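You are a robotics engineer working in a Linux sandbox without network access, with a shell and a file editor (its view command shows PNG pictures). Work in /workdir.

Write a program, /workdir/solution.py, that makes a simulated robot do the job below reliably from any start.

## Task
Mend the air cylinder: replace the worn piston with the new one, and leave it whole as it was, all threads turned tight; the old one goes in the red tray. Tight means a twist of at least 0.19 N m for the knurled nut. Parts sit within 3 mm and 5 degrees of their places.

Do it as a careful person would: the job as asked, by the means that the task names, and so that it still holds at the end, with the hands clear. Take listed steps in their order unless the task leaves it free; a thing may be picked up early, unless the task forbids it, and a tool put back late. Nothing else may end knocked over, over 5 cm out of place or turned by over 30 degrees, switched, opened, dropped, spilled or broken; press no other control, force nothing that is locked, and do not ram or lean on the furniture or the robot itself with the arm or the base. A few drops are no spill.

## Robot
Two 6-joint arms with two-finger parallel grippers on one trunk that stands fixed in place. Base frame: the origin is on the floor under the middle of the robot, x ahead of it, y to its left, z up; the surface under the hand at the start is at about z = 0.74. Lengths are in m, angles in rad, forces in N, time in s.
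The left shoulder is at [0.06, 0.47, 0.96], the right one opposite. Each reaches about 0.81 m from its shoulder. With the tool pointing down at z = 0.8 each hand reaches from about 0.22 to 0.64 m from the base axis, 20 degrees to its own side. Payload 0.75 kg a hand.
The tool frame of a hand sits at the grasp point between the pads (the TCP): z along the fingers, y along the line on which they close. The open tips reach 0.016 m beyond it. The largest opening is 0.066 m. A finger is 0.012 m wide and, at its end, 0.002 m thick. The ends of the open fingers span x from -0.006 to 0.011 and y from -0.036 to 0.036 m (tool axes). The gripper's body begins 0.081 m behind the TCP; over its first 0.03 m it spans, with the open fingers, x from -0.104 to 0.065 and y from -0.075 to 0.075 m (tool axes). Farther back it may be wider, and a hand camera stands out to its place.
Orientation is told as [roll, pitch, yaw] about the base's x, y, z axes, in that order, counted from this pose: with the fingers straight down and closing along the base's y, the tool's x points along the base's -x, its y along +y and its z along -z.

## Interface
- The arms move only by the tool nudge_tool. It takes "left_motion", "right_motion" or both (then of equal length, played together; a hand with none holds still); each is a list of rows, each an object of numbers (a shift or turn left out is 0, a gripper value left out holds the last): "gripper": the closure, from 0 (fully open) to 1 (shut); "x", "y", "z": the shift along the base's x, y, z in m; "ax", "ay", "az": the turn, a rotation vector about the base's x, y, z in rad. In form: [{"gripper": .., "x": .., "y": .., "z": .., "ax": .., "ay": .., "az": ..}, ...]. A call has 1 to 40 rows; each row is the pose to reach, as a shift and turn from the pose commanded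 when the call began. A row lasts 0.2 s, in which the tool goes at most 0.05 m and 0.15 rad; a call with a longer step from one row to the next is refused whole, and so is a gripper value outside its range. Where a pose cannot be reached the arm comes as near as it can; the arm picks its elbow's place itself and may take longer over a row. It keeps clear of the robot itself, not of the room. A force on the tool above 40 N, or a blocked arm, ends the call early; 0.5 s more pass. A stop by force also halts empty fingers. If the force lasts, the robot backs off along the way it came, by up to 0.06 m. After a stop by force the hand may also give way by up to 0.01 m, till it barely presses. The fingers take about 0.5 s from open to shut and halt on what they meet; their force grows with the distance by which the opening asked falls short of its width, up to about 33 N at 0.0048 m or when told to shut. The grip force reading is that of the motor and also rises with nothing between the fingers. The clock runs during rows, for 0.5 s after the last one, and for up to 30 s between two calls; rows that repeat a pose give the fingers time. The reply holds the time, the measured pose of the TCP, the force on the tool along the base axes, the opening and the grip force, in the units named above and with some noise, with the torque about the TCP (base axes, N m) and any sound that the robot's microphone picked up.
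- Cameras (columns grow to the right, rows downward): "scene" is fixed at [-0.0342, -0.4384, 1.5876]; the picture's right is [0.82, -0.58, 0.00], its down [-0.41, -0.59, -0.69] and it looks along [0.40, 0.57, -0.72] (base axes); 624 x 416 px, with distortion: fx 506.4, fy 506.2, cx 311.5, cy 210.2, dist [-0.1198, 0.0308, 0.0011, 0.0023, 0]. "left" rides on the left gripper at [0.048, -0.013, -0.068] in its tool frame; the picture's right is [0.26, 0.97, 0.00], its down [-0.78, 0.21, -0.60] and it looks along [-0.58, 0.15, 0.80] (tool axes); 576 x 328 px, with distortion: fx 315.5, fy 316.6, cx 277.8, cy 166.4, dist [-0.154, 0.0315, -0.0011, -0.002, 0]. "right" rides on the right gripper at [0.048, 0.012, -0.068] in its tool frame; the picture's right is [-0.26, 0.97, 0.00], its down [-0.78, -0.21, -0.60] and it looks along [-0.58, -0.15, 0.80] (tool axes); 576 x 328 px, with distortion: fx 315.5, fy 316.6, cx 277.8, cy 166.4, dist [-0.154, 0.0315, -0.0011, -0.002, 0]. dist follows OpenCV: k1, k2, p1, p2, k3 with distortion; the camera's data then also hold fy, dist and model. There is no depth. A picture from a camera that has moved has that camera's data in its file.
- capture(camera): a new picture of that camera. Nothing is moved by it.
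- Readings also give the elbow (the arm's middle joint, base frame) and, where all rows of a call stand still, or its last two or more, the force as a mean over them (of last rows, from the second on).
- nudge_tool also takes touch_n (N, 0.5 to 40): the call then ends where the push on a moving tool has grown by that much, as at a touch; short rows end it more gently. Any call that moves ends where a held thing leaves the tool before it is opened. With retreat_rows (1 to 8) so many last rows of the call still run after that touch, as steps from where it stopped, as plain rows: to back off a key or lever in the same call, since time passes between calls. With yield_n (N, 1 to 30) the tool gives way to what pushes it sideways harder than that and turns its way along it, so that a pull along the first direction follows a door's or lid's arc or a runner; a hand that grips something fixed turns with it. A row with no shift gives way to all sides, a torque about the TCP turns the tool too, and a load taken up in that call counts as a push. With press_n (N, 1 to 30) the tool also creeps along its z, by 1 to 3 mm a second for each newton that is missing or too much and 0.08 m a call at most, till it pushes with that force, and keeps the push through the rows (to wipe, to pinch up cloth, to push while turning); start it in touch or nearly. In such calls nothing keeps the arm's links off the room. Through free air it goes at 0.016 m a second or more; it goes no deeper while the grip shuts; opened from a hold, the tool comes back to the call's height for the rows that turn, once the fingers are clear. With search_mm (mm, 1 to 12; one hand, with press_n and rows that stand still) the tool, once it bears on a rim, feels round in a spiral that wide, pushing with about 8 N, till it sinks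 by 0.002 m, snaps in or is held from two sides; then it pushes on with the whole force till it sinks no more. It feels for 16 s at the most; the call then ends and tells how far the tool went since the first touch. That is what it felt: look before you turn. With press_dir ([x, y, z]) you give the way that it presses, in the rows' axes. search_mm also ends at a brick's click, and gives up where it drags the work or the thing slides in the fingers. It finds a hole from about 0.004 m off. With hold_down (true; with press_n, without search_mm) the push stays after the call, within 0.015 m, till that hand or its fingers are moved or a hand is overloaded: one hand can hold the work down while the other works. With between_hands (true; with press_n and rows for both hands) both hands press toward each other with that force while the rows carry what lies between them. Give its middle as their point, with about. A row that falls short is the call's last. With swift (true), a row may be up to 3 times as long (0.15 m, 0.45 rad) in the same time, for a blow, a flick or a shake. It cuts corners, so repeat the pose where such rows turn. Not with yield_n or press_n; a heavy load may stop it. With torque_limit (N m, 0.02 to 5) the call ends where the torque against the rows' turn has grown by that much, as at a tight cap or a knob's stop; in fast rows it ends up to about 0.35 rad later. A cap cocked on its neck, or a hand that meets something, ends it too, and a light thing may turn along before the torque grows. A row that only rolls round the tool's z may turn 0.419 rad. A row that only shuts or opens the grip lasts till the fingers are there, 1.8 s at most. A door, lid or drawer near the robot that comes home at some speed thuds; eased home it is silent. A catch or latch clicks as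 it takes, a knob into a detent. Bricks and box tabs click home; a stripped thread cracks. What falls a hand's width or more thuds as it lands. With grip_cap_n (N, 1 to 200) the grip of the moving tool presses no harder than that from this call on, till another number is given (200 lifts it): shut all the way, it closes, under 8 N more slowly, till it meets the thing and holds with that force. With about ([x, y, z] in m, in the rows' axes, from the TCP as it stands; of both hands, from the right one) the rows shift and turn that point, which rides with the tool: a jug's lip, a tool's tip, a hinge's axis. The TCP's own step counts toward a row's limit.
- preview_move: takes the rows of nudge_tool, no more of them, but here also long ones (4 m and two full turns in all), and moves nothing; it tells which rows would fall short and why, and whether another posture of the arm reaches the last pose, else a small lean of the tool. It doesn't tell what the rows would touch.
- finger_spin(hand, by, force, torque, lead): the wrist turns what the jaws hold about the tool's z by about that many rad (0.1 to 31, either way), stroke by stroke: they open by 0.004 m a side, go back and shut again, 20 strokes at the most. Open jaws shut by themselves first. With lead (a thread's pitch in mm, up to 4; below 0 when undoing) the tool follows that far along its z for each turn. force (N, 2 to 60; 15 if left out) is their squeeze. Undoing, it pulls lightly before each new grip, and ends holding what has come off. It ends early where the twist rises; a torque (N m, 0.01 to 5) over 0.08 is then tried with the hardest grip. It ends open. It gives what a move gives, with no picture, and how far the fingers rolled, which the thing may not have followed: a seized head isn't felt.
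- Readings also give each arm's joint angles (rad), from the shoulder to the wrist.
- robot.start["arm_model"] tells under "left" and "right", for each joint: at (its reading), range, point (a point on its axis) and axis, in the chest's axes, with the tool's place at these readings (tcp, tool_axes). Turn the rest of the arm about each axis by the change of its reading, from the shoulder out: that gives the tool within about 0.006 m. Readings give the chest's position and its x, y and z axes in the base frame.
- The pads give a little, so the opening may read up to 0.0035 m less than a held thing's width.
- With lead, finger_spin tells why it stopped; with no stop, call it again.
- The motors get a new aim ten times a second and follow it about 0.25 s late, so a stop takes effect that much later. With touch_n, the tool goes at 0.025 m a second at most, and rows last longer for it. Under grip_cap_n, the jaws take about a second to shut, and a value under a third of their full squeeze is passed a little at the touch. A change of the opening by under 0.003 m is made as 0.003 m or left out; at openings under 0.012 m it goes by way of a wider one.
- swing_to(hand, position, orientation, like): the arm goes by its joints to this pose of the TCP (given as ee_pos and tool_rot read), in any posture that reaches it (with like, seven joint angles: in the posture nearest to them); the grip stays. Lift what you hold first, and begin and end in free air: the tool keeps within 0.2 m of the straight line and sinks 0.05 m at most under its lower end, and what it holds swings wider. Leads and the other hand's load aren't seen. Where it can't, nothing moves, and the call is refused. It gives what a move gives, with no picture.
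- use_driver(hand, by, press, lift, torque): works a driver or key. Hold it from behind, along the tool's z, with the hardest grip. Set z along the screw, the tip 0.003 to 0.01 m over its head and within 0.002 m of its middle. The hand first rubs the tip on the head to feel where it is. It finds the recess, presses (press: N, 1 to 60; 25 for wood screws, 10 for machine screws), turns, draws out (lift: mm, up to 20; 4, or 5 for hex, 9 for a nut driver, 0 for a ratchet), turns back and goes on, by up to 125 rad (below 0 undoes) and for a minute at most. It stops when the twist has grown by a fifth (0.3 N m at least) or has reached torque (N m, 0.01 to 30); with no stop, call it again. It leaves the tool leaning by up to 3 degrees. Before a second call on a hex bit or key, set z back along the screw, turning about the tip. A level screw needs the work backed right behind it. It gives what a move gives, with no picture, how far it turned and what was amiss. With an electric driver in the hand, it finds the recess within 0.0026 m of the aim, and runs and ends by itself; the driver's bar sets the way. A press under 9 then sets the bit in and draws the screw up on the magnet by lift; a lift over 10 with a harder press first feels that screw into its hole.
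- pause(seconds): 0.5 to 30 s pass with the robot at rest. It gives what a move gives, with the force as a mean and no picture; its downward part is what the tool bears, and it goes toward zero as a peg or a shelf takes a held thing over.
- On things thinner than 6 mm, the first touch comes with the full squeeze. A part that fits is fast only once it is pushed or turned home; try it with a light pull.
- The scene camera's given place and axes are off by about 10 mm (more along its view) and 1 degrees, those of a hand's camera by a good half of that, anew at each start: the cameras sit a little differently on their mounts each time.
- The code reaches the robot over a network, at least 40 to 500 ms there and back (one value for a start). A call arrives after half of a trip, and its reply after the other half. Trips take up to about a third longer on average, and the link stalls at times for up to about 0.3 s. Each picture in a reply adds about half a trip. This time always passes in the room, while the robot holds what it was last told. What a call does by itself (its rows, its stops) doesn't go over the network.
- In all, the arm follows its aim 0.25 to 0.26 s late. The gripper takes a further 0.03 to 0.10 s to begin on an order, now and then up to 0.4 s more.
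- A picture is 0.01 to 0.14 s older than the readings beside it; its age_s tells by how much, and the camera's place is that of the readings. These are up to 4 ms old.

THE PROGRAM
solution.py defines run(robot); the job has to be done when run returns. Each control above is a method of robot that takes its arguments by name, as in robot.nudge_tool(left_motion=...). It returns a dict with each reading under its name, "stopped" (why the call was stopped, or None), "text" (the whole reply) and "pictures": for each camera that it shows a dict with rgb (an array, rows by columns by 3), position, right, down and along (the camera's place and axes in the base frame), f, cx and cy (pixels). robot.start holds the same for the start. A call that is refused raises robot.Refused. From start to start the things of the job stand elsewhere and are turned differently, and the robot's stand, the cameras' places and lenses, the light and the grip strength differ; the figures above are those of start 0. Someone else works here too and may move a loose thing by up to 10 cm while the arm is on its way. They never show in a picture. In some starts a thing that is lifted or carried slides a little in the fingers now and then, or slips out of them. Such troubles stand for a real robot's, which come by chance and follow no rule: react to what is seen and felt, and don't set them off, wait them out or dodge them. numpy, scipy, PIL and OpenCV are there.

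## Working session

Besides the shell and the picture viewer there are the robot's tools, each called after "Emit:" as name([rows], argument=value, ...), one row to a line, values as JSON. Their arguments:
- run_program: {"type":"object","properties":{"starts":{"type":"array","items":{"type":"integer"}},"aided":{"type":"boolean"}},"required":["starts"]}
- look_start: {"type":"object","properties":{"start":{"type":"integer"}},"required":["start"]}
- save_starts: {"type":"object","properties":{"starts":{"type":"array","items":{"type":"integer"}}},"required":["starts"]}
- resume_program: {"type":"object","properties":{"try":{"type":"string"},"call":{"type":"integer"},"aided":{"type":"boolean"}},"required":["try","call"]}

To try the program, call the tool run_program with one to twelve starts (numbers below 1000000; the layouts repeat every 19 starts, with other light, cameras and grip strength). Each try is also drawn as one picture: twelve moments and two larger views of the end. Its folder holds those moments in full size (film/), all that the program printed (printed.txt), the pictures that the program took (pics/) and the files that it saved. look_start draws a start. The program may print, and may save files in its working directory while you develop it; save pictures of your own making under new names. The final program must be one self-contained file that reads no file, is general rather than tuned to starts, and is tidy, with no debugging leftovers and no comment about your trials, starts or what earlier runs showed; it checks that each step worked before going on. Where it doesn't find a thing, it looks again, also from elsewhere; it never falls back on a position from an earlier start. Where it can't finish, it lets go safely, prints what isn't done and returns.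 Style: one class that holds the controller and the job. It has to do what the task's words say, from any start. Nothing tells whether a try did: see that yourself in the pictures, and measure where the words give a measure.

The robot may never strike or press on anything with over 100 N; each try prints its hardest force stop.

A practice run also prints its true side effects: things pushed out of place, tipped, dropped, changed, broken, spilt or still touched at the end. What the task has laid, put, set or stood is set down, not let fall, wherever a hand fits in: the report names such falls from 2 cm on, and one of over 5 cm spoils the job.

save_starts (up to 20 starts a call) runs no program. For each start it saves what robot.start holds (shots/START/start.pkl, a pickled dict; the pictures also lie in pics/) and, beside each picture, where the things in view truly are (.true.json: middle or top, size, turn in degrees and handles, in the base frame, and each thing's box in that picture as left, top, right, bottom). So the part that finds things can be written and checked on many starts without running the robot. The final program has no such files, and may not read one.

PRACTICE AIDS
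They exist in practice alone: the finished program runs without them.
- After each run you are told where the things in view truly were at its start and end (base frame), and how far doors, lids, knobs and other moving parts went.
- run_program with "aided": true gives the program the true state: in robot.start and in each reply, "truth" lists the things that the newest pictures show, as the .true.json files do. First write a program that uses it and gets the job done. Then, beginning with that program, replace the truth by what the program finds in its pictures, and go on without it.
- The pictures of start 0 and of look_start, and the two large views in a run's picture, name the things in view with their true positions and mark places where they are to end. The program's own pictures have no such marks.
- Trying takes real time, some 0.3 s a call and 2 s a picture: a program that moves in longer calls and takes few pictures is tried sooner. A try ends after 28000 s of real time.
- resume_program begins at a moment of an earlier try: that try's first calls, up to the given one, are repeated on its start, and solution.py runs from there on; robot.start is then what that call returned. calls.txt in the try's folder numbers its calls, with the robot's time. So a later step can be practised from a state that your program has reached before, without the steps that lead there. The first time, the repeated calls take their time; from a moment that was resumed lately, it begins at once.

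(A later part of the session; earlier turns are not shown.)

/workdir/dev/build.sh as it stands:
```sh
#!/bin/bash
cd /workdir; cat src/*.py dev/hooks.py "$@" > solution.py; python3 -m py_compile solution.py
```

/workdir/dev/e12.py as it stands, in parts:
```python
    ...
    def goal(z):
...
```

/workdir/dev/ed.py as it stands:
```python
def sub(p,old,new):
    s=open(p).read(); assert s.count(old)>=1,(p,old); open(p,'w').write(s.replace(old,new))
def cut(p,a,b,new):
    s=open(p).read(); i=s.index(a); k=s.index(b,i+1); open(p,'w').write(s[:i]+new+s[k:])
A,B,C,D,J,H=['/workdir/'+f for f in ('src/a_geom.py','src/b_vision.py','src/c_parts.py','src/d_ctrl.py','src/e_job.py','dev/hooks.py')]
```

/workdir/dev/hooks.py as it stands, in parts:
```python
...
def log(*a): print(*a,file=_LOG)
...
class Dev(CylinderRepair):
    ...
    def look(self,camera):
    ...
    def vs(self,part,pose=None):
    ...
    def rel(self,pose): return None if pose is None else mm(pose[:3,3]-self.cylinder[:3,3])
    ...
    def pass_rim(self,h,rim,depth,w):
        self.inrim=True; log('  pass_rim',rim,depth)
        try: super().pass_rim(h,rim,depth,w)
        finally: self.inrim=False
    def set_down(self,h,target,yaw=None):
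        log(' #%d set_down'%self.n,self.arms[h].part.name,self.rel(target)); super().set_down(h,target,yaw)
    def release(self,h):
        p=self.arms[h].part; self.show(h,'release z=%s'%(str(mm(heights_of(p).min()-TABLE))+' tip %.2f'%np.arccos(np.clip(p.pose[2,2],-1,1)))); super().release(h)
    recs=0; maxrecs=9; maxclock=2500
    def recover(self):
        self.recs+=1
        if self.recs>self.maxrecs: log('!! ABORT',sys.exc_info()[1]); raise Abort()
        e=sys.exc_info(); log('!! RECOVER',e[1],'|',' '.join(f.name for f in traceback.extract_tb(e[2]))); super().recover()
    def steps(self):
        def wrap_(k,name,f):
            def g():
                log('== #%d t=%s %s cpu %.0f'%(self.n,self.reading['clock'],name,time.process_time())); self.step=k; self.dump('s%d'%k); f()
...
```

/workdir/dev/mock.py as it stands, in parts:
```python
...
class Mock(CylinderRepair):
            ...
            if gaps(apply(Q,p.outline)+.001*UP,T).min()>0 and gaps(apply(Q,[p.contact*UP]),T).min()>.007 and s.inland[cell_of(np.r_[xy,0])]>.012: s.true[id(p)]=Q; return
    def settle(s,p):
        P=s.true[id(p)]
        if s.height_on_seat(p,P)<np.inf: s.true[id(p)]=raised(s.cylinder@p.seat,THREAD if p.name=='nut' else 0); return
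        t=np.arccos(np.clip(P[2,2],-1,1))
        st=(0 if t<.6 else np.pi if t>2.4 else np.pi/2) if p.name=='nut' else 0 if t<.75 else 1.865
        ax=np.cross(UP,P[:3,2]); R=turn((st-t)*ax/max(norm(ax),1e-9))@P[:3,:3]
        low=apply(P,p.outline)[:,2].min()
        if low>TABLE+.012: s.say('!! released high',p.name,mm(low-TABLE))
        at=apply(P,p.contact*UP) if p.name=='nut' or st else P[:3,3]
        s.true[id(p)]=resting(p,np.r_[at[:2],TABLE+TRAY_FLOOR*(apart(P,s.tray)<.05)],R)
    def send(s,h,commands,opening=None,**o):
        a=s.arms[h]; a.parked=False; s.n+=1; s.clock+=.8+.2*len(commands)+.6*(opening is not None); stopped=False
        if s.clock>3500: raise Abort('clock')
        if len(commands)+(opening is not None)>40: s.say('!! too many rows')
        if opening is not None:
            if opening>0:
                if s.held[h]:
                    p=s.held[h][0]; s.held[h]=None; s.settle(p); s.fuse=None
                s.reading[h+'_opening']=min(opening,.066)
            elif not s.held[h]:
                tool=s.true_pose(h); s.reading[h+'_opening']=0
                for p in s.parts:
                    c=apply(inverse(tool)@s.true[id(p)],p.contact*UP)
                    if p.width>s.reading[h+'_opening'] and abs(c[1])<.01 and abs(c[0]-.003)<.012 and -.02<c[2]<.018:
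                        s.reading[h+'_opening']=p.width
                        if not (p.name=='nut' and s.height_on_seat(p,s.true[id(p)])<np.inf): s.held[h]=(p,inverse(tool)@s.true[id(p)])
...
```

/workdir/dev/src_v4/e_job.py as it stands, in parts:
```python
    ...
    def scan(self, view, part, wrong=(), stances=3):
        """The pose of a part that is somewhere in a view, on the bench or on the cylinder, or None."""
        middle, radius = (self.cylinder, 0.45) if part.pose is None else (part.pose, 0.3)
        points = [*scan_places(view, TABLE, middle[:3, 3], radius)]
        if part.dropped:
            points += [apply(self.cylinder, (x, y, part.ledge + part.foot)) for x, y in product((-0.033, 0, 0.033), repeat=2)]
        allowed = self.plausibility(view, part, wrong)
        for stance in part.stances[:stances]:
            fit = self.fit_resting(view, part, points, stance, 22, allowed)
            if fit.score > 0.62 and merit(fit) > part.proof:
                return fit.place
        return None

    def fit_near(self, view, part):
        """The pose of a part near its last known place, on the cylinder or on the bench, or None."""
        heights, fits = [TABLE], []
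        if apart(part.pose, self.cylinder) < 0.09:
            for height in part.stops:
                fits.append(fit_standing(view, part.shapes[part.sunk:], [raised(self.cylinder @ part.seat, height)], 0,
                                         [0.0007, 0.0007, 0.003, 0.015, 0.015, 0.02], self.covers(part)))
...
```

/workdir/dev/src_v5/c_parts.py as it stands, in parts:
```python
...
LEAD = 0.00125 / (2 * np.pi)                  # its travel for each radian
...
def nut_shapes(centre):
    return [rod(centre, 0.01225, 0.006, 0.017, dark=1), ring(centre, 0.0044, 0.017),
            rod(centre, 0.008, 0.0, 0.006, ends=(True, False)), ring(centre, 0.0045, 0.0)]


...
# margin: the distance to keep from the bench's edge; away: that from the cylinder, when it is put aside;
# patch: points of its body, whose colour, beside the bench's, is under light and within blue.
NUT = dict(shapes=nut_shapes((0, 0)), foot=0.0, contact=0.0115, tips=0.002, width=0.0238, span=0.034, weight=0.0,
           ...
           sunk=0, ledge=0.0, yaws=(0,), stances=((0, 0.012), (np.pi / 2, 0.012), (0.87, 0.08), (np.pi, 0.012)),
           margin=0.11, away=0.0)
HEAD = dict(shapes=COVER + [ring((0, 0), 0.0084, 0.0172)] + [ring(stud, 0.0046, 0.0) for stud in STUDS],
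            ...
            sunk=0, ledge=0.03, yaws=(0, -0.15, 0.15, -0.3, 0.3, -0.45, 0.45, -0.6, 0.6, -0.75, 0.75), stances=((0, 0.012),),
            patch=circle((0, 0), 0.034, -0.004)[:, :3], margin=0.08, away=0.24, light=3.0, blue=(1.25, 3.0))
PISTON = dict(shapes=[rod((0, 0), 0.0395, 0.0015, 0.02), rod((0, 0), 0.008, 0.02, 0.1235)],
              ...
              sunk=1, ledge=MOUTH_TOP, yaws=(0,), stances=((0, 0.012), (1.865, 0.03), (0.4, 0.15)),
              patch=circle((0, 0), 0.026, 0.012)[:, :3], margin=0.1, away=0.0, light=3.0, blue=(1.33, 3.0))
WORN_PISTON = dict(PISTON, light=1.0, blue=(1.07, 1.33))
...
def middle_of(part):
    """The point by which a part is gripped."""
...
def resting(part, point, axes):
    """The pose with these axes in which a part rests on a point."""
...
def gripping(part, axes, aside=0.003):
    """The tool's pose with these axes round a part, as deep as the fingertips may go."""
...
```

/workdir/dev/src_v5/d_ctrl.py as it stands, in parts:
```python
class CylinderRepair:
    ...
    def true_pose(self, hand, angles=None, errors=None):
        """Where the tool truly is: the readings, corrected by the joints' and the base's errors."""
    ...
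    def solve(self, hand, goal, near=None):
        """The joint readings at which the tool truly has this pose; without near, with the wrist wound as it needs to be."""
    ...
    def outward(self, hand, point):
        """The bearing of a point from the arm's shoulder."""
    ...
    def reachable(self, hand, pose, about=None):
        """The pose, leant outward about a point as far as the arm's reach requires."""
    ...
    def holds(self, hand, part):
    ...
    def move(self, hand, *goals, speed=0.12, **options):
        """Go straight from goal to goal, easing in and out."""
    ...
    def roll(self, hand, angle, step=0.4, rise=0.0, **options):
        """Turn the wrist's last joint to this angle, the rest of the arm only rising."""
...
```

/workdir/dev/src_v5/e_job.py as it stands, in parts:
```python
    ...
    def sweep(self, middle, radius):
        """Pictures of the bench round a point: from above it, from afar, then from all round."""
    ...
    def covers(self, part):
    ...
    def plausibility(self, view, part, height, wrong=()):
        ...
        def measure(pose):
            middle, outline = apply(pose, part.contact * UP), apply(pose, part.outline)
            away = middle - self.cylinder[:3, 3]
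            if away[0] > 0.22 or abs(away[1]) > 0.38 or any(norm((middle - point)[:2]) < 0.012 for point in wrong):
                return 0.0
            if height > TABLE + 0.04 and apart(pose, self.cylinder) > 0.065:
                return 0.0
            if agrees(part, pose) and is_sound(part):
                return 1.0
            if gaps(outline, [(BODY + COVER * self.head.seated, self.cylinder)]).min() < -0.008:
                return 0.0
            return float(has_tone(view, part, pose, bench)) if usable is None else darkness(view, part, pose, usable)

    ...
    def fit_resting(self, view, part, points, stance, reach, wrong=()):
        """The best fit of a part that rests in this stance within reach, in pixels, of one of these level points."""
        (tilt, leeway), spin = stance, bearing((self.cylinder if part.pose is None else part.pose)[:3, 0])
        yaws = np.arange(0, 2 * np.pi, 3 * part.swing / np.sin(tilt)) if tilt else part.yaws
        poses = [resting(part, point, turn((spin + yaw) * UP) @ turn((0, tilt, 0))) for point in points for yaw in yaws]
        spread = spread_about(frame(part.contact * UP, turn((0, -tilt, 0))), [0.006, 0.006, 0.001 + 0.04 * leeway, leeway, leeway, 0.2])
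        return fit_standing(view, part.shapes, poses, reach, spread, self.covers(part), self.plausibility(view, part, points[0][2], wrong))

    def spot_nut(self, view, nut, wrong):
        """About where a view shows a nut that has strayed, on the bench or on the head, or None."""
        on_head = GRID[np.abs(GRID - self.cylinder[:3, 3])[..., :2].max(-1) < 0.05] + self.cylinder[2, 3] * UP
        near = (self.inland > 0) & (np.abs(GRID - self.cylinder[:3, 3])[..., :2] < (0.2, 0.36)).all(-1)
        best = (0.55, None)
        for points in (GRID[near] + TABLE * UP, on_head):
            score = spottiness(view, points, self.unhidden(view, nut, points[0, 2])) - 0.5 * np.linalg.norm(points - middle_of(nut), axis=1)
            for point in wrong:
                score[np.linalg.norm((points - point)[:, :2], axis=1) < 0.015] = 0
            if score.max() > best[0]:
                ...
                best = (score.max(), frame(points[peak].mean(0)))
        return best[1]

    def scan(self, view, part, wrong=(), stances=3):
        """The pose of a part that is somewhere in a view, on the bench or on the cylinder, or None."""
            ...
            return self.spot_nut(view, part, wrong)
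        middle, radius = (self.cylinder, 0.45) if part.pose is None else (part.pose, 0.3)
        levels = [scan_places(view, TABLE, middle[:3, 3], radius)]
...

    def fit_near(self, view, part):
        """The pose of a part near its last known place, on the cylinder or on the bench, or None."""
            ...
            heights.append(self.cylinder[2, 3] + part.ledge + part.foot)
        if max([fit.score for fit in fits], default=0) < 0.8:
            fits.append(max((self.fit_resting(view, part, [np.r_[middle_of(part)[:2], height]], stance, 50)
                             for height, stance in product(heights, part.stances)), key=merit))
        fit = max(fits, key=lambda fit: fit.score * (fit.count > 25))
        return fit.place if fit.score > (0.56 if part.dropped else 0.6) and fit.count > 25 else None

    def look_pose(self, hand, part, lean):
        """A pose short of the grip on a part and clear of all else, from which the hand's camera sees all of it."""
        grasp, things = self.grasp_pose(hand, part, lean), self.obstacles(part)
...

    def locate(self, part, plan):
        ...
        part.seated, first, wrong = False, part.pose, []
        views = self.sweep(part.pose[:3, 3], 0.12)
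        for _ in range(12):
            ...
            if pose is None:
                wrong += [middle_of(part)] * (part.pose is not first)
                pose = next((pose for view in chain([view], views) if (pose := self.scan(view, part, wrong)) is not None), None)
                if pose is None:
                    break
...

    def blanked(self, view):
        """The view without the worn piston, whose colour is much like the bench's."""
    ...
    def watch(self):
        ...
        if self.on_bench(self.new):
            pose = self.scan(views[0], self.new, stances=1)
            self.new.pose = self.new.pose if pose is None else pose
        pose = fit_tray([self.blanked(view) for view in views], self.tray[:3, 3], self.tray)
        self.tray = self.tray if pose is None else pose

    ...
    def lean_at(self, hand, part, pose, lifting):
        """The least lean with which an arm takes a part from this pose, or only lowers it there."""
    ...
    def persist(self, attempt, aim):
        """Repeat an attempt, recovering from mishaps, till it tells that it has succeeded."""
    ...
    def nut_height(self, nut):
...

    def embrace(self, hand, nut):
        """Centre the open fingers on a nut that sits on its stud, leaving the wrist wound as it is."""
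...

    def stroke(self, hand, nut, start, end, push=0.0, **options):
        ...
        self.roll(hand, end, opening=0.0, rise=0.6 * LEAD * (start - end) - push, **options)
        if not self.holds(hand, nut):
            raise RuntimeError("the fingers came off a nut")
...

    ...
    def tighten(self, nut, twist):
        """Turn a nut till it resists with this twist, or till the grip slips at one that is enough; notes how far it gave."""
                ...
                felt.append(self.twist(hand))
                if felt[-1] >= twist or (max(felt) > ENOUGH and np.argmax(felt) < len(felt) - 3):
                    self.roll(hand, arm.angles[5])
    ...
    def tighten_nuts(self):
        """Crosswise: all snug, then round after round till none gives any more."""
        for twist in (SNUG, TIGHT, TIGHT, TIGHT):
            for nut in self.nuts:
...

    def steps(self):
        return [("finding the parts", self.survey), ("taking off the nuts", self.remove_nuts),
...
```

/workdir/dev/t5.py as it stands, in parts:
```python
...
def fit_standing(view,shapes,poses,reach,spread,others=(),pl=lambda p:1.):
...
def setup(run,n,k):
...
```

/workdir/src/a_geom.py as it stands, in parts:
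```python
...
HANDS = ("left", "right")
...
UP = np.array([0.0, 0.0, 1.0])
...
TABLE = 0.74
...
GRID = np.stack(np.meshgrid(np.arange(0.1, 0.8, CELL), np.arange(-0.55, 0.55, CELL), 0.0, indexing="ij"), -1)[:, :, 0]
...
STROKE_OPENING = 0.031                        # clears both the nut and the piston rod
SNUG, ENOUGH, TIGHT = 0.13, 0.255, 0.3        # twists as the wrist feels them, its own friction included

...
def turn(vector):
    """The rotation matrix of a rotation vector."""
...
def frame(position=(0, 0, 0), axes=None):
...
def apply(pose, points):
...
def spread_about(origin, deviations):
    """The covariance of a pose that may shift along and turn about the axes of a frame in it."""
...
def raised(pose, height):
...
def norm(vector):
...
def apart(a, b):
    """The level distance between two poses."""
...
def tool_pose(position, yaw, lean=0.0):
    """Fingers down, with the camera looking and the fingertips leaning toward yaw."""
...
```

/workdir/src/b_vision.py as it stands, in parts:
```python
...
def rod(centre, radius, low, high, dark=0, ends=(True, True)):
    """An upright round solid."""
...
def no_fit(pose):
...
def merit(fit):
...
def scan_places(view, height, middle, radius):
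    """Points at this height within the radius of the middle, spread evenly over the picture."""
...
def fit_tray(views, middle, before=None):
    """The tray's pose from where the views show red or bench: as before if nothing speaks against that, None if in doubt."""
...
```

```bash
cd /workdir; python3 - <<'E'
exec(open('/workdir/dev/ed.py').read())
sub(A,'SNUG, ENOUGH, TIGHT = 0.13, 0.255, 0.3 ','SNUG, ENOUGH, TIGHT = 0.13, 0.26, 0.32 ')
sub(J,'np.argmax(felt) < len(felt) - 3','np.argmax(felt) < len(felt) - 4')
cut(J,'        for twist in (SNUG, TIGHT, TIGHT, TIGHT):','    def steps','''        for count, twist in enumerate((SNUG, TIGHT, TIGHT, TIGHT, TIGHT)):
            for nut in self.nuts:
                self.persist(lambda: self.tighten(nut, twist), "tighten a nut")
            if count > 1 and max(nut.gave for nut in self.nuts) < 0.9:
                return

''')
# zone
sub(J,'if away[0] > 0.22 or abs(away[1]) > 0.38 or any(','if away[0] > 0.25 or abs(away[1]) > 0.37 or norm(away[:2]) > 0.39:\n                return 0.0\n            if any(')
cut(J,'        poses = [resting(part, point, turn((spin + yaw)','    def spot_nut','''        spread = spread_about(frame(part.contact * UP, turn((0, -tilt, 0))), [0.006, 0.006, 0.001 + 0.04 * leeway, leeway, leeway, 0.2])
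        things, plausibility, fits = self.covers(part), self.plausibility(view, part, points[0][2], wrong), []
        for some in np.array_split(yaws, 4 if tilt else 1):
            poses = [resting(part, point, turn((spin + yaw) * UP) @ turn((0, tilt, 0))) for point in points for yaw in some]
            fits.append(fit_standing(view, part.shapes, poses, reach, spread, things, plausibility))
        return max(fits, key=merit)

''')
sub(J,'''        on_head = GRID[np.abs(GRID - self.cylinder[:3, 3])[..., :2].max(-1) < 0.05] + self.cylinder[2, 3] * UP
        near = (self.inland > 0) & (np.abs(GRID - self.cylinder[:3, 3])[..., :2] < (0.2, 0.36)).all(-1)
''','''        away = np.abs(GRID - self.cylinder[:3, 3])[..., :2]
        on_head = GRID[(away.max(-1) < 0.05) & (np.linalg.norm(away, axis=-1) > 0.027)] + self.cylinder[2, 3] * UP
        near = (self.inland > 0) & (away < (0.22, 0.36)).all(-1)
''')
cut(J,'        middle, radius = (self.cylinder, 0.45)','    def fit_near','''        for stance in part.stances[:stances]:
            middle, radius = (part.pose, 0.2) if stance[0] else (self.cylinder, 0.42)
            levels = [scan_places(view, TABLE, middle[:3, 3], radius)]
            if part.dropped:
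                levels.append(apply(self.cylinder, list(product((-0.033, 0, 0.033), (-0.033, 0, 0.033), [part.ledge + part.foot]))))
            for points in filter(len, levels):
                fit = self.fit_resting(view, part, points, stance, 22, wrong)
                if fit.score > 0.62 and merit(fit) > part.least:
                    return fit.place
        return None

''')
cut(J,'        if max([fit.score for fit in fits], default=0) < 0.8:','    def look_pose','''        if max([fit.score for fit in fits], default=0) < 0.8:
            fit = max((self.fit_resting(view, part, [np.r_[middle_of(part)[:2], height]], stance, 50)
                       for height, stance in product(heights, part.stances)), key=merit)
            fits.append(fit if merit(fit) > part.least else no_fit(None))
        fit = max(fits, key=lambda fit: fit.score * (fit.count > 25))
        return fit.place if fit.score > (0.56 if part.dropped else 0.6) and fit.count > 25 else None

''')
sub(C,'margin=0.11, away=0.0)','margin=0.11, away=0.0, least=2.8)')
sub(C,'margin=0.08, away=0.24,','margin=0.08, away=0.24, least=6.8,')
sub(C,'margin=0.1, away=0.0,','margin=0.1, away=0.0, least=6.8,')
sub(C,'# patch: points','# least: the merit that a fit of it needs to have, off its seat;\n# patch: points')
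sub(J,'views = self.sweep(part.pose[:3, 3], 0.12)','views = chain(self.sweep(part.pose[:3, 3], 0.12), self.sweep(self.cylinder[:3, 3], 0.24))')
sub(J,'''* (part.pose is not first)
''','''* (part.pose is not first)
                part.pose = first
''')
cut(J,'''            pose = self.scan(views[0], self.new, stances=1)''','''        pose = fit_tray([self.blanked(view) for view in views], self.tray''','''            places = [scan_places(view, TABLE, self.new.pose[:3, 3], 0.16) for view in views]
            fit = max([self.fit_resting(view, self.new, points, self.new.stances[0], 22)
                       for view, points in zip(views, places) if len(points)] + [no_fit(None)], key=merit)
            if fit.score > 0.7 and apart(fit.place, self.new.pose) < 0.13:
                self.new.pose = fit.place
''')
cut(J,'    def embrace(','        if not self.holds(hand, nut):','''    def embracing(self, hand, nut):
        """The tool's pose with the fingers centred on a nut that sits on its stud, and the wrist wound as it is."""
        nut.pose = raised(self.cylinder @ nut.seat, self.nut_height(nut))
        lean = self.lean_at(hand, nut, nut.pose, True)
        pose = gripping(nut, tool_pose(UP, self.outward(hand, nut.pose[:3, 3]), lean)[:3, :3], aside=0.0)
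        pose = raised(pose, max(0.005 + 0.008 * lean - self.nut_height(nut), 0))
        return pose @ frame(axes=turn((self.arms[hand].angles[5] - self.solve(hand, pose)[5]) * UP))

    def settle(self, hand, goal):
        """Go to a pose, and correct for what is missed."""
        for _ in range(3):
            miss = self.true_pose(hand)[:3, 3] - goal[:3, 3]
            if norm(miss[:2]) < 0.002 and abs(miss[2]) < 0.0028:
                return
            self.move(hand, goal, speed=0.04)

    def stroke(self, hand, nut, start, end, push=0.0, **options):
        """Wind the wrist back to start above a nut, where the piston rod is not in the way, then grip and roll to end."""
        self.move(hand, self.reachable(hand, raised(self.embracing(hand, nut), 0.017)), speed=0.08, opening=STROKE_OPENING)
        if not self.roll(hand, start):
            raise RuntimeError("the %s wrist was held up" % hand)
        self.settle(hand, self.embracing(hand, nut))
        self.roll(hand, end, opening=0.0, rise=0.6 * LEAD * (start - end) - push, **options)
''')
E
cat > /tmp/v.py <<'E'
exec(open('/workdir/dev/t5.py').read())
cases=(('030_start1',143,1),('030_start1',227,1),('030_start1',119,1),('030_start18',647,6),('030_start18',654,6))
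for r in (.007,.0075,.008):
  out=[]
  for run,n,k in cases:
    s,v=setup(run,n,k)
    p=min(s.nuts,key=lambda p:apart(p.pose,v.tool)); p.dropped=True
    p.shapes=list(p.shapes); p.shapes[2]=rod((0,0),r,0,.006,ends=(True,False))
    t=time.time(); fits=[s.fit_resting(v,p,[np.r_[middle_of(p)[:2],TABLE]],st,50) for st in p.stances]
    print(r,n,[(round(float(f.score),2),f.count) for f in fits],round(time.time()-t,1))
E
python3 /tmp/v.py
```

```text
0.007 143 [(0.34, 24), (0.67, 52), (0.55, 34), (0.33, 28)] 3.4
0.007 227 [(0.41, 25), (0.71, 55), (0.53, 33), (0.35, 28)] 3.4
0.007 119 [(0.51, 36), (0.39, 24), (0.4, 33), (0.68, 52)] 2.2
0.007 647 [(0.85, 53), (0.4, 34), (0.62, 39), (0.38, 31)] 1.8
0.007 654 [(0.9, 56), (0.34, 29), (0.69, 42), (0.39, 32)] 1.3
0.0075 143 [(0.34, 24), (0.71, 55), (0.55, 34), (0.3, 25)] 1.6
0.0075 227 [(0.41, 25), (0.69, 54), (0.51, 37), (0.28, 28)] 2.1
0.0075 119 [(0.45, 32), (0.36, 28), (0.41, 29), (0.69, 54)] 2.0
0.0075 647 [(0.85, 53), (0.4, 35), (0.62, 39), (0.35, 29)] 1.7
0.0075 654 [(0.9, 56), (0.39, 34), (0.69, 42), (0.39, 32)] 1.5
0.008 143 [(0.34, 24), (0.67, 52), (0.55, 34), (0.32, 30)] 1.3
0.008 227 [(0.41, 25), (0.63, 49), (0.51, 38), (0.29, 27)] 1.3
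0.008 119 [(0.49, 35), (0.41, 33), (0.44, 35), (0.73, 57)] 1.5
0.008 647 [(0.85, 53), (0.37, 33), (0.62, 39), (0.36, 30)] 1.3
0.008 654 [(0.9, 56), (0.38, 33), (0.69, 42), (0.4, 34)] 1.3
```

```bash
cd /workdir; sed -i 's/rod(centre, 0.008, 0.0, 0.006, ends/rod(centre, 0.0076, 0.0, 0.006, ends/' src/c_parts.py; grep -H "RECOVER the .* slipped" runs/0*/dev.log | sed 's/runs.//; s/.dev.log:!! RECOVER the//; s/slipped out of the fingers . persist attempt//' | cut -c1-110; (time python3 dev/mock.py 16 6 > /tmp/m.txt) 2>&1 | grep real; grep "head\|==\|!!" /tmp/m.txt
```

```text
024_start13 nut  put_aside set_down set_down travel cross move follow follow send
024_start18 worn piston  put_aside set_down set_down travel cross move follow follow send
026_start10 nut  put_aside set_down set_down travel cross move follow follow send
027_start10 nut  put_aside set_down set_down move follow follow send
027_start11 new piston  put_aside set_down set_down travel cross rise rise move follow follow send
027_start13 nut  put_aside set_down set_down travel cross move follow follow send
027_start15 nut  put_aside set_down set_down travel cross move follow follow send
027_start15 nut  put_aside set_down set_down travel cross rise rise move follow follow send
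030_start1 nut  put_aside set_down set_down travel cross move follow follow send
030_start1 nut  put_aside set_down set_down travel cross roll send
030_start18 nut  pick rise rise move follow follow send
030_start18 nut  run_on travel cross rise rise move follow follow send
030_start18 nut  run_on travel cross rise rise move follow follow send
030_start4 nut  run_on travel cross roll send
030_start8 nut  pick rise rise move follow follow send
real	0m2.480s
```

```bash
cd /workdir; cat /tmp/m.txt | tail; python3 dev/mock.py 16 2>&1 | tail -8
```

```text
t=10 pick nut right lean 0.00 [-38, -38, 0] 0
  File "<string>", line 1575, in attempt
  File "/workdir/dev/mock.py", line 115, in pick
    s.say('pick',p.name,h,'lean %.2f'%lean,s.rel(p.pose),round(np.degrees(np.arccos(np.clip(p.pose[2,2],-1,1))))); super().pick(h,p,lean)
                                                                                                                   ~~~~~~~~~~~~^^^^^^^^^^
  File "<string>", line 1436, in pick
  File "<string>", line 1645, in unscrew
  File "<string>", line 1636, in stroke
TypeError: Mock.settle() takes 2 positional arguments but 3 were given
```

```bash
cd /workdir; sed -i 's/def settle(s,p)/def come_to_rest(s,p)/; s/s\.settle(p)/s.come_to_rest(p)/g' dev/mock.py; (time python3 dev/mock.py 16 6 > /tmp/m.txt) 2>&1 | grep real; grep -A1 "head\|==\|!!" /tmp/m.txt
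```

```text
real	1m9.250s
t=545 pick head right lean 0.53 [0, 0, 0] 0
t=559    down [-98, -222, -82] swing 0.0
--
t=719 pick head right lean 0.53 [-98, -223, -82] 0
t=770 pick nut right lean 0.00 [-27, -142, -98] 0
--
== layout 16 seed 0 drops () ok clock 1261 picks 12 cpu 33
t=10 pick nut right lean 0.00 [-38, -38, 0] 0
--
t=553 pick head right lean 0.50 [0, 0, 0] 0
t=567    down [-85, -225, -82] swing 0.0
--
t=727 pick head right lean 0.50 [-85, -225, -82] 0
t=778 pick nut right lean 0.00 [-15, -145, -98] 0
--
== layout 6 seed 0 drops () ok clock 1273 picks 12 cpu 34
```

```bash
cd /workdir; sed -i 's/maxrecs=9; maxclock=2500/maxrecs=12; maxclock=4000/' dev/hooks.py; cat > dev/drop.py <<'E'
class Drop(Dev):
    fuse=None; chance={'head':.45,'worn piston':.6,'new piston':.6,'nut':0}; rng=None
    def call(self,name,**k):
        if name=='nudge_tool' and self.fuse is not None:
            h=[h for h in HANDS if h+'_motion' in k][0]; rows=k[h+'_motion']; p=self.arms[h].part
            if p:
                if self.fuse<len(rows):
                    rows=rows[:self.fuse+3][:36]; rows[min(self.fuse,len(rows)-1)]['gripper']=max(1-(p.width+.012)/.066,0); rows+=[dict(rows[-1])]*2+[dict(rows[-1],gripper=1.)]*2
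                    self.fuse=None; rep=super().call(name,**{h+'_motion':rows}); log('!! DROP',p.name,self.rel(p.pose)); self.look('scene'); log('!!   fell',self.vs(p))
                    return dict(rep,stopped='dropped')
                self.fuse-=len(rows)
        return super().call(name,**k)
    def release(self,h): self.fuse=None; super().release(h)
    def pick(self,h,part,lean):
        self.fuse=None; super().pick(h,part,lean); key=(part.name,self.step); self.seen=getattr(self,'seen',set())
        if key not in self.seen and self.rng.random()<self.chance[part.name]: self.fuse=int(self.rng.integers(4,26))
        self.seen.add(key)
def run(robot):
    j=Drop(robot); j.truth=robot.start.get('truth'); j.last=6
    j.rng=np.random.default_rng(int(abs(robot.start['left_ee_pos'][1]*1e4+robot.start['right_ee_pos'][1]*1e7)))
    with suppress(Abort): j.run()
    log('END',j.n,j.reading['clock'])
E
dev/build.sh dev/drop.py
```

```text
(no output)
```

Emit:
run_program(starts=[14,16,6,3,2,5,11,13,15,17], aided=true)

```text
start 14: the program ran to its end; ended at 4026 s after 808 calls; force stops 0; side effects: cy worn was dropped, not set down; picture: runs/031_start14/film.png
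truly, at the start (base frame, m): new piston middle [0.335, 0.098, 0.802], turned -177.0 degrees; cylinder head middle [0.426, -0.11, 0.839], turned -90.0 degrees; knurled nut middle [0.388, -0.072, 0.846], turned -90.0 degrees; knurled nut middle [0.464, -0.072, 0.846], turned -90.0 degrees; knurled nut middle [0.388, -0.148, 0.846], turned -90.0 degrees; knurled nut middle [0.464, -0.148, 0.846], turned -90.0 degrees; worn piston middle [0.426, -0.11, 0.832], turned -90.0 degrees; red tray top [0.494, 0.057, 0.744], turned -89.0 degrees; red tray middle [0.494, 0.057, 0.755], turned -89.0 degrees; black lead middle [0.388, 0.29, 0.743]
truly, at the end (base frame, m): new piston middle [0.335, 0.098, 0.802], turned -177.0 degrees; cylinder head middle [0.331, -0.327, 0.757], turned -107.0 degrees; knurled nut middle [0.46, -0.259, 0.749], turned -120.0 degrees; knurled nut middle [0.34, -0.227, 0.749], turned -121.0 degrees; knurled nut middle [0.4, -0.249, 0.749], turned -136.0 degrees; knurled nut middle [0.52, -0.24, 0.749], turned -106.0 degrees; worn piston middle [0.399, -0.136, 0.855], turned -90.0 degrees; red tray top [0.494, 0.057, 0.744], turned -89.0 degrees; red tray middle [0.494, 0.057, 0.755], turned -89.0 degrees; black lead middle [0.388, 0.39, 0.743]; black lead middle [0.388, 0.29, 0.743]; black plug middle [0.512, 0.464, 0.746], turned -90.0 degrees; black plug middle [0.512, 0.415, 0.746], turned -90.0 degrees; black plug middle [0.512, 0.365, 0.746], turned -90.0 degrees; cylinder leaflet middle [0.75, -0.145, 0.873], turned -86.0 degrees; black plug middle [0.512, 0.315, 0.746], turned -90.0 degrees

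start 16: the program ran to its end; ended at 3703 s after 946 calls; force stops 0; side effects: none; picture: runs/031_start16/film.png
truly, at the start (base frame, m): new piston middle [0.346, 0.168, 0.802], turned 25.0 degrees; cylinder head middle [0.426, -0.01, 0.839], turned -90.0 degrees; knurled nut middle [0.388, 0.028, 0.846], turned -90.0 degrees; knurled nut middle [0.464, 0.028, 0.846], turned -90.0 degrees; knurled nut middle [0.388, -0.048, 0.846], turned -90.0 degrees; knurled nut middle [0.464, -0.048, 0.846], turned -90.0 degrees; worn piston middle [0.426, -0.01, 0.832], turned -90.0 degrees; red tray top [0.506, 0.171, 0.744], turned -97.0 degrees; red tray middle [0.506, 0.171, 0.755], turned -97.0 degrees; black lead middle [0.388, 0.39, 0.743]; black plug middle [0.512, 0.365, 0.746], turned -90.0 degrees; cylinder leaflet middle [0.749, -0.062, 0.873], turned -97.0 degrees
truly, at the end (base frame, m): new piston middle [0.346, 0.168, 0.802], turned 25.0 degrees; cylinder head middle [0.334, -0.241, 0.79], turned 137.0 degrees; knurled nut middle [0.358, 0.296, 0.749], turned -72.0 degrees; knurled nut middle [0.389, 0.246, 0.749], turned -107.0 degrees; knurled nut middle [0.401, -0.151, 0.749], turned -146.0 degrees; knurled nut middle [0.46, -0.152, 0.749], turned -110.0 degrees; worn piston middle [0.426, -0.01, 0.832], turned -90.0 degrees; red tray top [0.506, 0.171, 0.744], turned -97.0 degrees; black lead middle [0.388, 0.49, 0.743]; black lead middle [0.388, 0.39, 0.743]; black plug middle [0.512, 0.465, 0.746], turned -90.0 degrees; black plug middle [0.512, 0.415, 0.746], turned -90.0 degrees; black plug middle [0.512, 0.515, 0.746], turned -90.0 degrees; black plug middle [0.512, 0.365, 0.746], turned -90.0 degrees; black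 plug middle [0.512, 0.564, 0.746], turned -90.0 degrees; cylinder leaflet middle [0.749, -0.062, 0.873], turned -97.0 degrees
Stopped because the head is not to be found. Not done: lifting off the head, putting the worn piston in the tray, fitting the new piston, fitting the head.

start 6: the program ran to its end; ended at 3515 s after 965 calls; force stops 0; side effects: cy nut2 on the floor; picture: runs/031_start6/film.png
truly, at the start (base frame, m): new piston middle [0.332, 0.175, 0.802], turned -71.0 degrees; cylinder head middle [0.426, -0.01, 0.839], turned -90.0 degrees; knurled nut middle [0.388, 0.028, 0.846], turned -90.0 degrees; knurled nut middle [0.464, 0.028, 0.846], turned -90.0 degrees; knurled nut middle [0.388, -0.048, 0.846], turned -90.0 degrees; knurled nut middle [0.464, -0.048, 0.846], turned -90.0 degrees; worn piston middle [0.426, -0.01, 0.832], turned -90.0 degrees; red tray top [0.489, 0.154, 0.744], turned -92.0 degrees; red tray middle [0.489, 0.154, 0.755], turned -92.0 degrees; black lead middle [0.388, 0.39, 0.743]; black plug middle [0.512, 0.365, 0.746], turned -90.0 degrees; black plug middle [0.512, 0.415, 0.746], turned -90.0 degrees
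truly, at the end (base frame, m): new piston middle [0.332, 0.175, 0.802], turned -71.0 degrees; cylinder head middle [0.363, -0.233, 0.757], turned 75.0 degrees; knurled nut middle [0.375, 0.256, 0.749], turned -106.0 degrees; knurled nut middle [0.313, 0.076, 0.749], turned -130.0 degrees; knurled nut middle [0.926, -0.799, 0.008], turned -106.0 degrees; knurled nut middle [0.374, -0.169, 0.752], turned -161.0 degrees; worn piston middle [0.426, -0.01, 0.832], turned -90.0 degrees; red tray top [0.489, 0.154, 0.744], turned -92.0 degrees; black lead middle [0.388, 0.39, 0.743]; black lead middle [0.388, 0.49, 0.743]; black plug middle [0.512, 0.415, 0.746], turned -90.0 degrees; black plug middle [0.512, 0.465, 0.746], turned -90.0 degrees; black plug middle [0.512, 0.365, 0.746], turned -90.0 degrees; black plug middle [0.512, 0.515, 0.746], turned -90.0 degrees; black plug middle [0.512, 0.564, 0.746], turned -90.0 degrees
Stopped because the head is not to be found. Not done: lifting off the head, putting the worn piston in the tray, fitting the new piston, fitting the head.

start 3: the program ran to its end; ended at 1001 s after 443 calls; force stops 0; side effects: cy worn was dropped, not set down; picture: runs/031_start3/film.png
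truly, at the start (base frame, m): new piston middle [0.333, 0.22, 0.802], turned 21.0 degrees; cylinder head middle [0.426, -0.01, 0.839], turned -90.0 degrees; knurled nut middle [0.388, 0.028, 0.846], turned -90.0 degrees; knurled nut middle [0.464, 0.028, 0.846], turned -90.0 degrees; knurled nut middle [0.388, -0.048, 0.846], turned -90.0 degrees; knurled nut middle [0.464, -0.048, 0.846], turned -90.0 degrees; worn piston middle [0.426, -0.01, 0.832], turned -90.0 degrees; red tray top [0.52, 0.146, 0.744], turned 75.0 degrees; red tray middle [0.52, 0.146, 0.755], turned 75.0 degrees; black lead middle [0.388, 0.39, 0.743]; black plug middle [0.512, 0.365, 0.746], turned -90.0 degrees; black plug middle [0.512, 0.415, 0.746], turned -90.0 degrees; black lead middle [0.388, 0.49, 0.743]
truly, at the end (base frame, m): new piston middle [0.426, -0.01, 0.832], turned 10.0 degrees; cylinder head middle [0.426, -0.01, 0.839], turned -90.0 degrees; knurled nut middle [0.418, 0.18, 0.749], turned -81.0 degrees; knurled nut middle [0.398, 0.13, 0.749], turned -90.0 degrees; knurled nut middle [0.411, -0.16, 0.749], turned -140.0 degrees; knurled nut middle [0.36, -0.13, 0.749], turned -123.0 degrees; worn piston middle [0.522, 0.143, 0.806], turned -73.0 degrees; red tray top [0.521, 0.146, 0.744], turned 75.0 degrees; black lead middle [0.388, 0.39, 0.743]; black plug middle [0.512, 0.365, 0.746], turned -90.0 degrees
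The cylinder is mended.

start 2: the program ran to its end; ended at 898 s after 398 calls; force stops 0; side effects: none; picture: runs/031_start2/film.png
truly, at the start (base frame, m): new piston middle [0.51, -0.178, 0.802], turned -157.0 degrees; cylinder head middle [0.376, -0.16, 0.839], turned -90.0 degrees; knurled nut middle [0.338, -0.122, 0.846], turned -90.0 degrees; knurled nut middle [0.414, -0.122, 0.846], turned -90.0 degrees; knurled nut middle [0.338, -0.198, 0.846], turned -90.0 degrees; knurled nut middle [0.414, -0.198, 0.846], turned -90.0 degrees; worn piston middle [0.376, -0.16, 0.832], turned -90.0 degrees; red tray top [0.381, 0.081, 0.744], turned -87.0 degrees; red tray middle [0.381, 0.081, 0.755], turned -87.0 degrees; black plug middle [0.462, 0.215, 0.746], turned -90.0 degrees; black lead middle [0.338, 0.24, 0.743]; black plug middle [0.462, 0.265, 0.746], turned -90.0 degrees; black plug middle [0.462, 0.315, 0.746], turned -90.0 degrees; black lead middle [0.338, 0.34, 0.743]; cylinder leaflet middle [0.725, -0.109, 0.873], turned -90.0 degrees; black plug middle [0.462, 0.365, 0.746], turned -90.0 degrees
truly, at the end (base frame, m): new piston middle [0.376, -0.16, 0.832], turned -145.0 degrees; cylinder head middle [0.377, -0.16, 0.839], turned -90.0 degrees; knurled nut middle [0.42, -0.307, 0.749], turned -136.0 degrees; knurled nut middle [0.298, -0.289, 0.749], turned -134.0 degrees; knurled nut middle [0.359, -0.298, 0.749], turned -137.0 degrees; knurled nut middle [0.326, -0.029, 0.749], turned -46.0 degrees; worn piston middle [0.373, 0.088, 0.806], turned -75.0 degrees; red tray top [0.381, 0.081, 0.744], turned -87.0 degrees; black lead middle [0.338, 0.34, 0.743]; black plug middle [0.462, 0.414, 0.746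], turned -90.0 degrees; black plug middle [0.462, 0.365, 0.746], turned -90.0 degrees; black plug middle [0.462, 0.315, 0.746], turned -90.0 degrees; black lead middle [0.338, 0.24, 0.743]; black plug middle [0.462, 0.265, 0.746], turned -90.0 degrees; yellow plug middle [0.462, 0.664, 0.746], turned -90.0 degrees; black plug middle [0.462, 0.215, 0.746], turned -90.0 degrees
The cylinder is mended.

start 5: the program ran to its end; ended at 3538 s after 981 calls; force stops 0; side effects: none; picture: runs/031_start5/film.png
truly, at the start (base frame, m): new piston middle [0.292, 0.015, 0.802], turned 166.0 degrees; cylinder head middle [0.376, -0.16, 0.839], turned -90.0 degrees; knurled nut middle [0.338, -0.122, 0.846], turned -90.0 degrees; knurled nut middle [0.414, -0.122, 0.846], turned -90.0 degrees; knurled nut middle [0.338, -0.198, 0.846], turned -90.0 degrees; knurled nut middle [0.414, -0.198, 0.846], turned -90.0 degrees; worn piston middle [0.376, -0.16, 0.832], turned -90.0 degrees; red tray top [0.458, 0.03, 0.744], turned -88.0 degrees; red tray middle [0.458, 0.03, 0.755], turned -88.0 degrees; black lead middle [0.338, 0.24, 0.743]; black plug middle [0.462, 0.215, 0.746], turned -90.0 degrees; black plug middle [0.462, 0.265, 0.746], turned -90.0 degrees; black plug middle [0.462, 0.315, 0.746], turned -90.0 degrees; black lead middle [0.338, 0.34, 0.743]; cylinder leaflet middle [0.725, -0.119, 0.873], turned -75.0 degrees
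truly, at the end (base frame, m): new piston middle [0.292, 0.015, 0.802], turned 166.0 degrees; cylinder head middle [0.329, -0.371, 0.759], turned 14.0 degrees; knurled nut middle [0.47, -0.28, 0.749], turned -125.0 degrees; knurled nut middle [0.408, -0.301, 0.749], turned -108.0 degrees; knurled nut middle [0.417, -0.347, 0.752], turned 25.0 degrees; worn piston middle [0.376, -0.16, 0.832], turned -90.0 degrees; red tray top [0.458, 0.03, 0.744], turned -88.0 degrees; black lead middle [0.338, 0.34, 0.743]; black plug middle [0.462, 0.365, 0.746], turned -90.0 degrees; black lead middle [0.338, 0.24, 0.743]; black plug middle [0.462, 0.315, 0.746], turned -90.0 degrees; black plug middle [0.462, 0.265, 0.746], turned -90.0 degrees; black plug middle [0.462, 0.215, 0.746], turned -90.0 degrees
Stopped because the head is not to be found. Not done: lifting off the head, putting the worn piston in the tray, fitting the new piston, fitting the head.

start 11: the program ran to its end; ended at 2919 s after 1222 calls; force stops 0; side effects: cy nut0 on the floor; picture: runs/031_start11/film.png
truly, at the start (base frame, m): new piston middle [0.393, 0.075, 0.802], turned -86.0 degrees; cylinder head middle [0.476, -0.16, 0.839], turned -90.0 degrees; knurled nut middle [0.438, -0.122, 0.846], turned -90.0 degrees; knurled nut middle [0.514, -0.122, 0.846], turned -90.0 degrees; knurled nut middle [0.438, -0.198, 0.846], turned -90.0 degrees; knurled nut middle [0.514, -0.198, 0.846], turned -90.0 degrees; worn piston middle [0.476, -0.16, 0.832], turned -90.0 degrees; red tray top [0.564, -0.002, 0.744], turned -109.0 degrees; black lead middle [0.438, 0.24, 0.743]; red tray middle [0.564, -0.002, 0.755], turned -109.0 degrees; black plug middle [0.562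, 0.215, 0.746], turned -90.0 degrees; black plug middle [0.562, 0.265, 0.746], turned -90.0 degrees; black lead middle [0.438, 0.34, 0.743]; black plug middle [0.562, 0.315, 0.746], turned -90.0 degrees
truly, at the end (base frame, m): new piston middle [0.393, 0.075, 0.802], turned -86.0 degrees; cylinder head middle [0.476, -0.16, 0.839], turned -90.0 degrees; knurled nut middle [0.163, 0.253, 0.008], turned 16.0 degrees; knurled nut middle [0.4, -0.282, 0.749], turned -18.0 degrees; knurled nut middle [0.46, -0.3, 0.749], turned -110.0 degrees; knurled nut middle [0.514, -0.198, 0.846], turned -90.0 degrees; worn piston middle [0.476, -0.16, 0.832], turned -90.0 degrees; red tray top [0.564, -0.002, 0.744], turned -109.0 degrees; black lead middle [0.438, 0.34, 0.743]; black lead middle [0.438, 0.24, 0.743]; black plug middle [0.562, 0.315, 0.746], turned -90.0 degrees; black plug middle [0.562, 0.265, 0.746], turned -90.0 degrees
Stopped because the nut is not to be found. Not done: taking off the nuts, lifting off the head, putting the worn piston in the tray, fitting the new piston, fitting the head.

start 13: the program ran to its end; ended at 4004 s after 751 calls; force stops 0; side effects: cy worn was dropped, not set down; picture: runs/031_start13/film.png
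truly, at the start (base frame, m): new piston middle [0.336, 0.075, 0.802], turned 49.0 degrees; cylinder head middle [0.426, -0.11, 0.839], turned -90.0 degrees; knurled nut middle [0.388, -0.072, 0.846], turned -90.0 degrees; knurled nut middle [0.464, -0.072, 0.846], turned -90.0 degrees; knurled nut middle [0.388, -0.148, 0.846], turned -90.0 degrees; knurled nut middle [0.464, -0.148, 0.846], turned -90.0 degrees; worn piston middle [0.426, -0.11, 0.832], turned -90.0 degrees; red tray top [0.504, 0.082, 0.744], turned -96.0 degrees; red tray middle [0.504, 0.082, 0.755], turned -96.0 degrees; black lead middle [0.388, 0.29, 0.743]; black plug middle [0.512, 0.265, 0.746], turned -90.0 degrees; black lead middle [0.388, 0.39, 0.743]
truly, at the end (base frame, m): new piston middle [0.336, 0.075, 0.802], turned 49.0 degrees; cylinder head middle [0.331, -0.33, 0.757], turned -108.0 degrees; knurled nut middle [0.53, -0.227, 0.749], turned -125.0 degrees; knurled nut middle [0.459, -0.258, 0.749], turned -108.0 degrees; knurled nut middle [0.399, -0.249, 0.749], turned -139.0 degrees; knurled nut middle [0.509, -0.277, 0.749], turned -111.0 degrees; worn piston middle [0.401, -0.153, 0.834], turned -55.0 degrees; red tray top [0.504, 0.082, 0.744], turned -96.0 degrees; red tray middle [0.504, 0.082, 0.755], turned -96.0 degrees; black plug middle [0.512, 0.265, 0.746], turned -90.0 degrees; black lead middle [0.388, 0.29, 0.743]; black plug middle [0.512, 0.315, 0.746], turned -90.0 degrees; black plug middle [0.512, 0.365, 0.746], turned -90.0 degrees; cylinder leaflet middle [0.767, -0.07, 0.873], turned -106.0 degrees

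start 15: the program ran to its end; ended at 3887 s after 1406 calls; force stops 0; side effects: none; picture: runs/031_start15/film.png
truly, at the start (base frame, m): new piston middle [0.361, 0.038, 0.802], turned 178.0 degrees; cylinder head middle [0.426, -0.11, 0.839], turned -90.0 degrees; knurled nut middle [0.388, -0.072, 0.846], turned -90.0 degrees; knurled nut middle [0.464, -0.072, 0.846], turned -90.0 degrees; knurled nut middle [0.388, -0.148, 0.846], turned -90.0 degrees; knurled nut middle [0.464, -0.148, 0.846], turned -90.0 degrees; worn piston middle [0.426, -0.11, 0.832], turned -90.0 degrees; red tray top [0.511, 0.06, 0.744], turned -101.0 degrees; red tray middle [0.511, 0.06, 0.755], turned -101.0 degrees; black lead middle [0.388, 0.29, 0.743]; black plug middle [0.512, 0.265, 0.746], turned -90.0 degrees; black lead middle [0.388, 0.39, 0.743]; cylinder leaflet middle [0.74, -0.007, 0.873], turned -93.0 degrees
truly, at the end (base frame, m): new piston middle [0.361, 0.038, 0.802], turned 178.0 degrees; cylinder head middle [0.426, -0.11, 0.839], turned -90.0 degrees; knurled nut middle [0.357, -0.235, 0.749], turned -17.0 degrees; knurled nut middle [0.407, -0.256, 0.749], turned -134.0 degrees; knurled nut middle [0.464, -0.148, 0.846], turned -90.0 degrees; worn piston middle [0.426, -0.11, 0.832], turned -90.0 degrees; red tray top [0.511, 0.06, 0.744], turned -101.0 degrees; black plug middle [0.512, 0.265, 0.746], turned -90.0 degrees; red tray middle [0.511, 0.06, 0.755], turned -101.0 degrees
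Stopped because the nut is not to be found. Not done: taking off the nuts, lifting off the head, putting the worn piston in the tray, fitting the new piston, fitting the head.

start 17: the program ran to its end; ended at 4010 s after 777 calls; force stops 0; side effects: none; picture: runs/031_start17/film.png
truly, at the start (base frame, m): new piston middle [0.509, -0.154, 0.802], turned 157.0 degrees; cylinder head middle [0.376, -0.06, 0.839], turned -90.0 degrees; knurled nut middle [0.338, -0.022, 0.846], turned -90.0 degrees; knurled nut middle [0.414, -0.022, 0.846], turned -90.0 degrees; knurled nut middle [0.338, -0.098, 0.846], turned -90.0 degrees; knurled nut middle [0.414, -0.098, 0.846], turned -90.0 degrees; worn piston middle [0.376, -0.06, 0.832], turned -90.0 degrees; red tray top [0.373, 0.178, 0.744], turned -58.0 degrees; red tray middle [0.373, 0.178, 0.755], turned -58.0 degrees; black lead middle [0.338, 0.34, 0.743]; black plug middle [0.462, 0.315, 0.746], turned -90.0 degrees
truly, at the end (base frame, m): new piston middle [0.509, -0.154, 0.802], turned 157.0 degrees; cylinder head middle [0.282, -0.28, 0.757], turned -101.0 degrees; knurled nut middle [0.301, -0.18, 0.749], turned -137.0 degrees; knurled nut middle [0.402, -0.22, 0.749], turned -112.0 degrees; knurled nut middle [0.35, -0.201, 0.749], turned -134.0 degrees; knurled nut middle [0.462, -0.229, 0.749], turned -134.0 degrees; worn piston middle [0.35, -0.091, 0.853], turned -78.0 degrees; red tray top [0.373, 0.178, 0.744], turned -58.0 degrees; cylinder leaflet middle [0.724, -0.035, 0.873], turned -96.0 degrees; black lead middle [0.338, 0.34, 0.743]; black plug middle [0.462, 0.415, 0.746], turned -90.0 degrees; black plug middle [0.462, 0.365, 0.746], turned -90.0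 degrees; black plug middle [0.462, 0.315, 0.746], turned -90.0 degrees; red tray middle [0.373, 0.178, 0.755], turned -58.0 degrees
```

```bash
cd /workdir; for s in 14 16 6 3 2 5 11 13 15 17; do echo "--- $s"; grep "^!!" runs/031_start$s/dev.log | grep -v "not to be found" | cut -c1-150 | head -9; done
```

```text
--- 14
!! #269 t=716.2 nudge_tool | heard: thud
!! DROP head [ -93.6 -219.7   37.8]
!!   fell err [  5.4   1.3 119.8] tilt 0.4/0
!! RECOVER the head slipped out of the fingers | persist attempt put_aside set_down set_down travel cross move follow follow send
!! DROP worn piston [ 58.6 130.6  49.3]
!!   fell err [ 81.5 151.2  94.4] tilt 6.2/46
!! RECOVER the worn piston slipped out of the fingers | persist attempt lay_in_tray travel cross move follow follow send
!! ABORT clock
--- 16
!! DROP head [ -69.6 -159.    96. ]
!!   fell err [ 22.4  71.9 145. ] tilt 1.5/90
!! RECOVER the head slipped out of the fingers | persist attempt put_aside set_down set_down travel cross move follow follow send
--- 6
!! #282 t=690.2 nudge_tool | heard: thud, thud
!! DROP head [ -50.7 -136.3   98.5]
!!   fell err [ 12.3  86.7 180.5] tilt 1.6/180
!! RECOVER the head slipped out of the fingers | persist attempt put_aside set_down set_down travel cross move follow follow send
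--- 3
!! #299 t=718.9 nudge_tool | heard: thud
!! DROP worn piston [ 99.9 150.    9.7]
!!   fell err [  1.2  -5.6 104.2] tilt 0.8/0
!! RECOVER the worn piston slipped out of the fingers | persist attempt lay_in_tray travel cross move follow follow send
!! #361 t=813.6 nudge_tool | heard: thud
!! DROP new piston [-54.8 136.9  48.2]
!!   fell err [ 34.8 -75.9 146.7] tilt 1.1/0
!! RECOVER the new piston slipped out of the fingers | persist attempt lower_piston travel cross move follow follow send
--- 2
!! DROP head [ -85.4 -218.3  -44.8]
!!   fell err [-0.4  2.7 37.2] tilt 0.5/0
!! RECOVER the head slipped out of the fingers | persist attempt put_aside set_down set_down travel cross move follow follow send
!! #330 t=769.5 nudge_tool | heard: thud
!! DROP new piston [137.3 -16.9  47.8]
!!   fell err [  0.7  -1.3 146.3] tilt 0.7/0
!! RECOVER the new piston slipped out of the fingers | persist attempt lower_piston travel cross rise rise move follow follow send
--- 5
!! DROP head [ -57.  -133.8   92.2]
!!   fell err [-10.   77.2 172.2] tilt 0.7/173
!! RECOVER the head slipped out of the fingers | persist attempt put_aside set_down set_down travel cross move follow follow send
--- 11
!! #195 t=490.7 nudge_tool | heard: thud / stopped in row 5 (right hand): the held thing left the tool; the commanded pose is now the measured one
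!! #196 t=491.6 swing_to | heard: thud
!! RECOVER the nut slipped out of the fingers | persist attempt put_aside set_down set_down travel cross rise rise move follow follow send
--- 13
!! #150 t=397.3 nudge_tool | stopped in row 17 (right hand): the held thing left the tool; the commanded pose is now the measured one
!! RECOVER the nut slipped out of the fingers | persist attempt put_aside set_down set_down travel cross move follow follow send
!! DROP worn piston [34.1 74.3 47. ]
!!   fell err [ 56.8 114.6 113.4] tilt 3.2/74
!! RECOVER the worn piston slipped out of the fingers | persist attempt lay_in_tray travel cross move follow follow send
!! ABORT clock
--- 15
!! #194 t=546.0 nudge_tool | heard: thud / stopped in row 9 (right hand): the held thing left the tool; the commanded pose is now the measured one
!! #195 t=547.1 swing_to | heard: thud
!! RECOVER the nut slipped out of the fingers | persist attempt pick pick rise rise move follow follow send
--- 17
!! DROP worn piston [-26.2  50.9  48.2]
!!   fell err [-3.2 78.6 96.5] tilt 3.6/52
!! RECOVER the worn piston slipped out of the fingers | persist attempt put_aside set_down set_down travel cross move follow follow send
!! ABORT clock
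```

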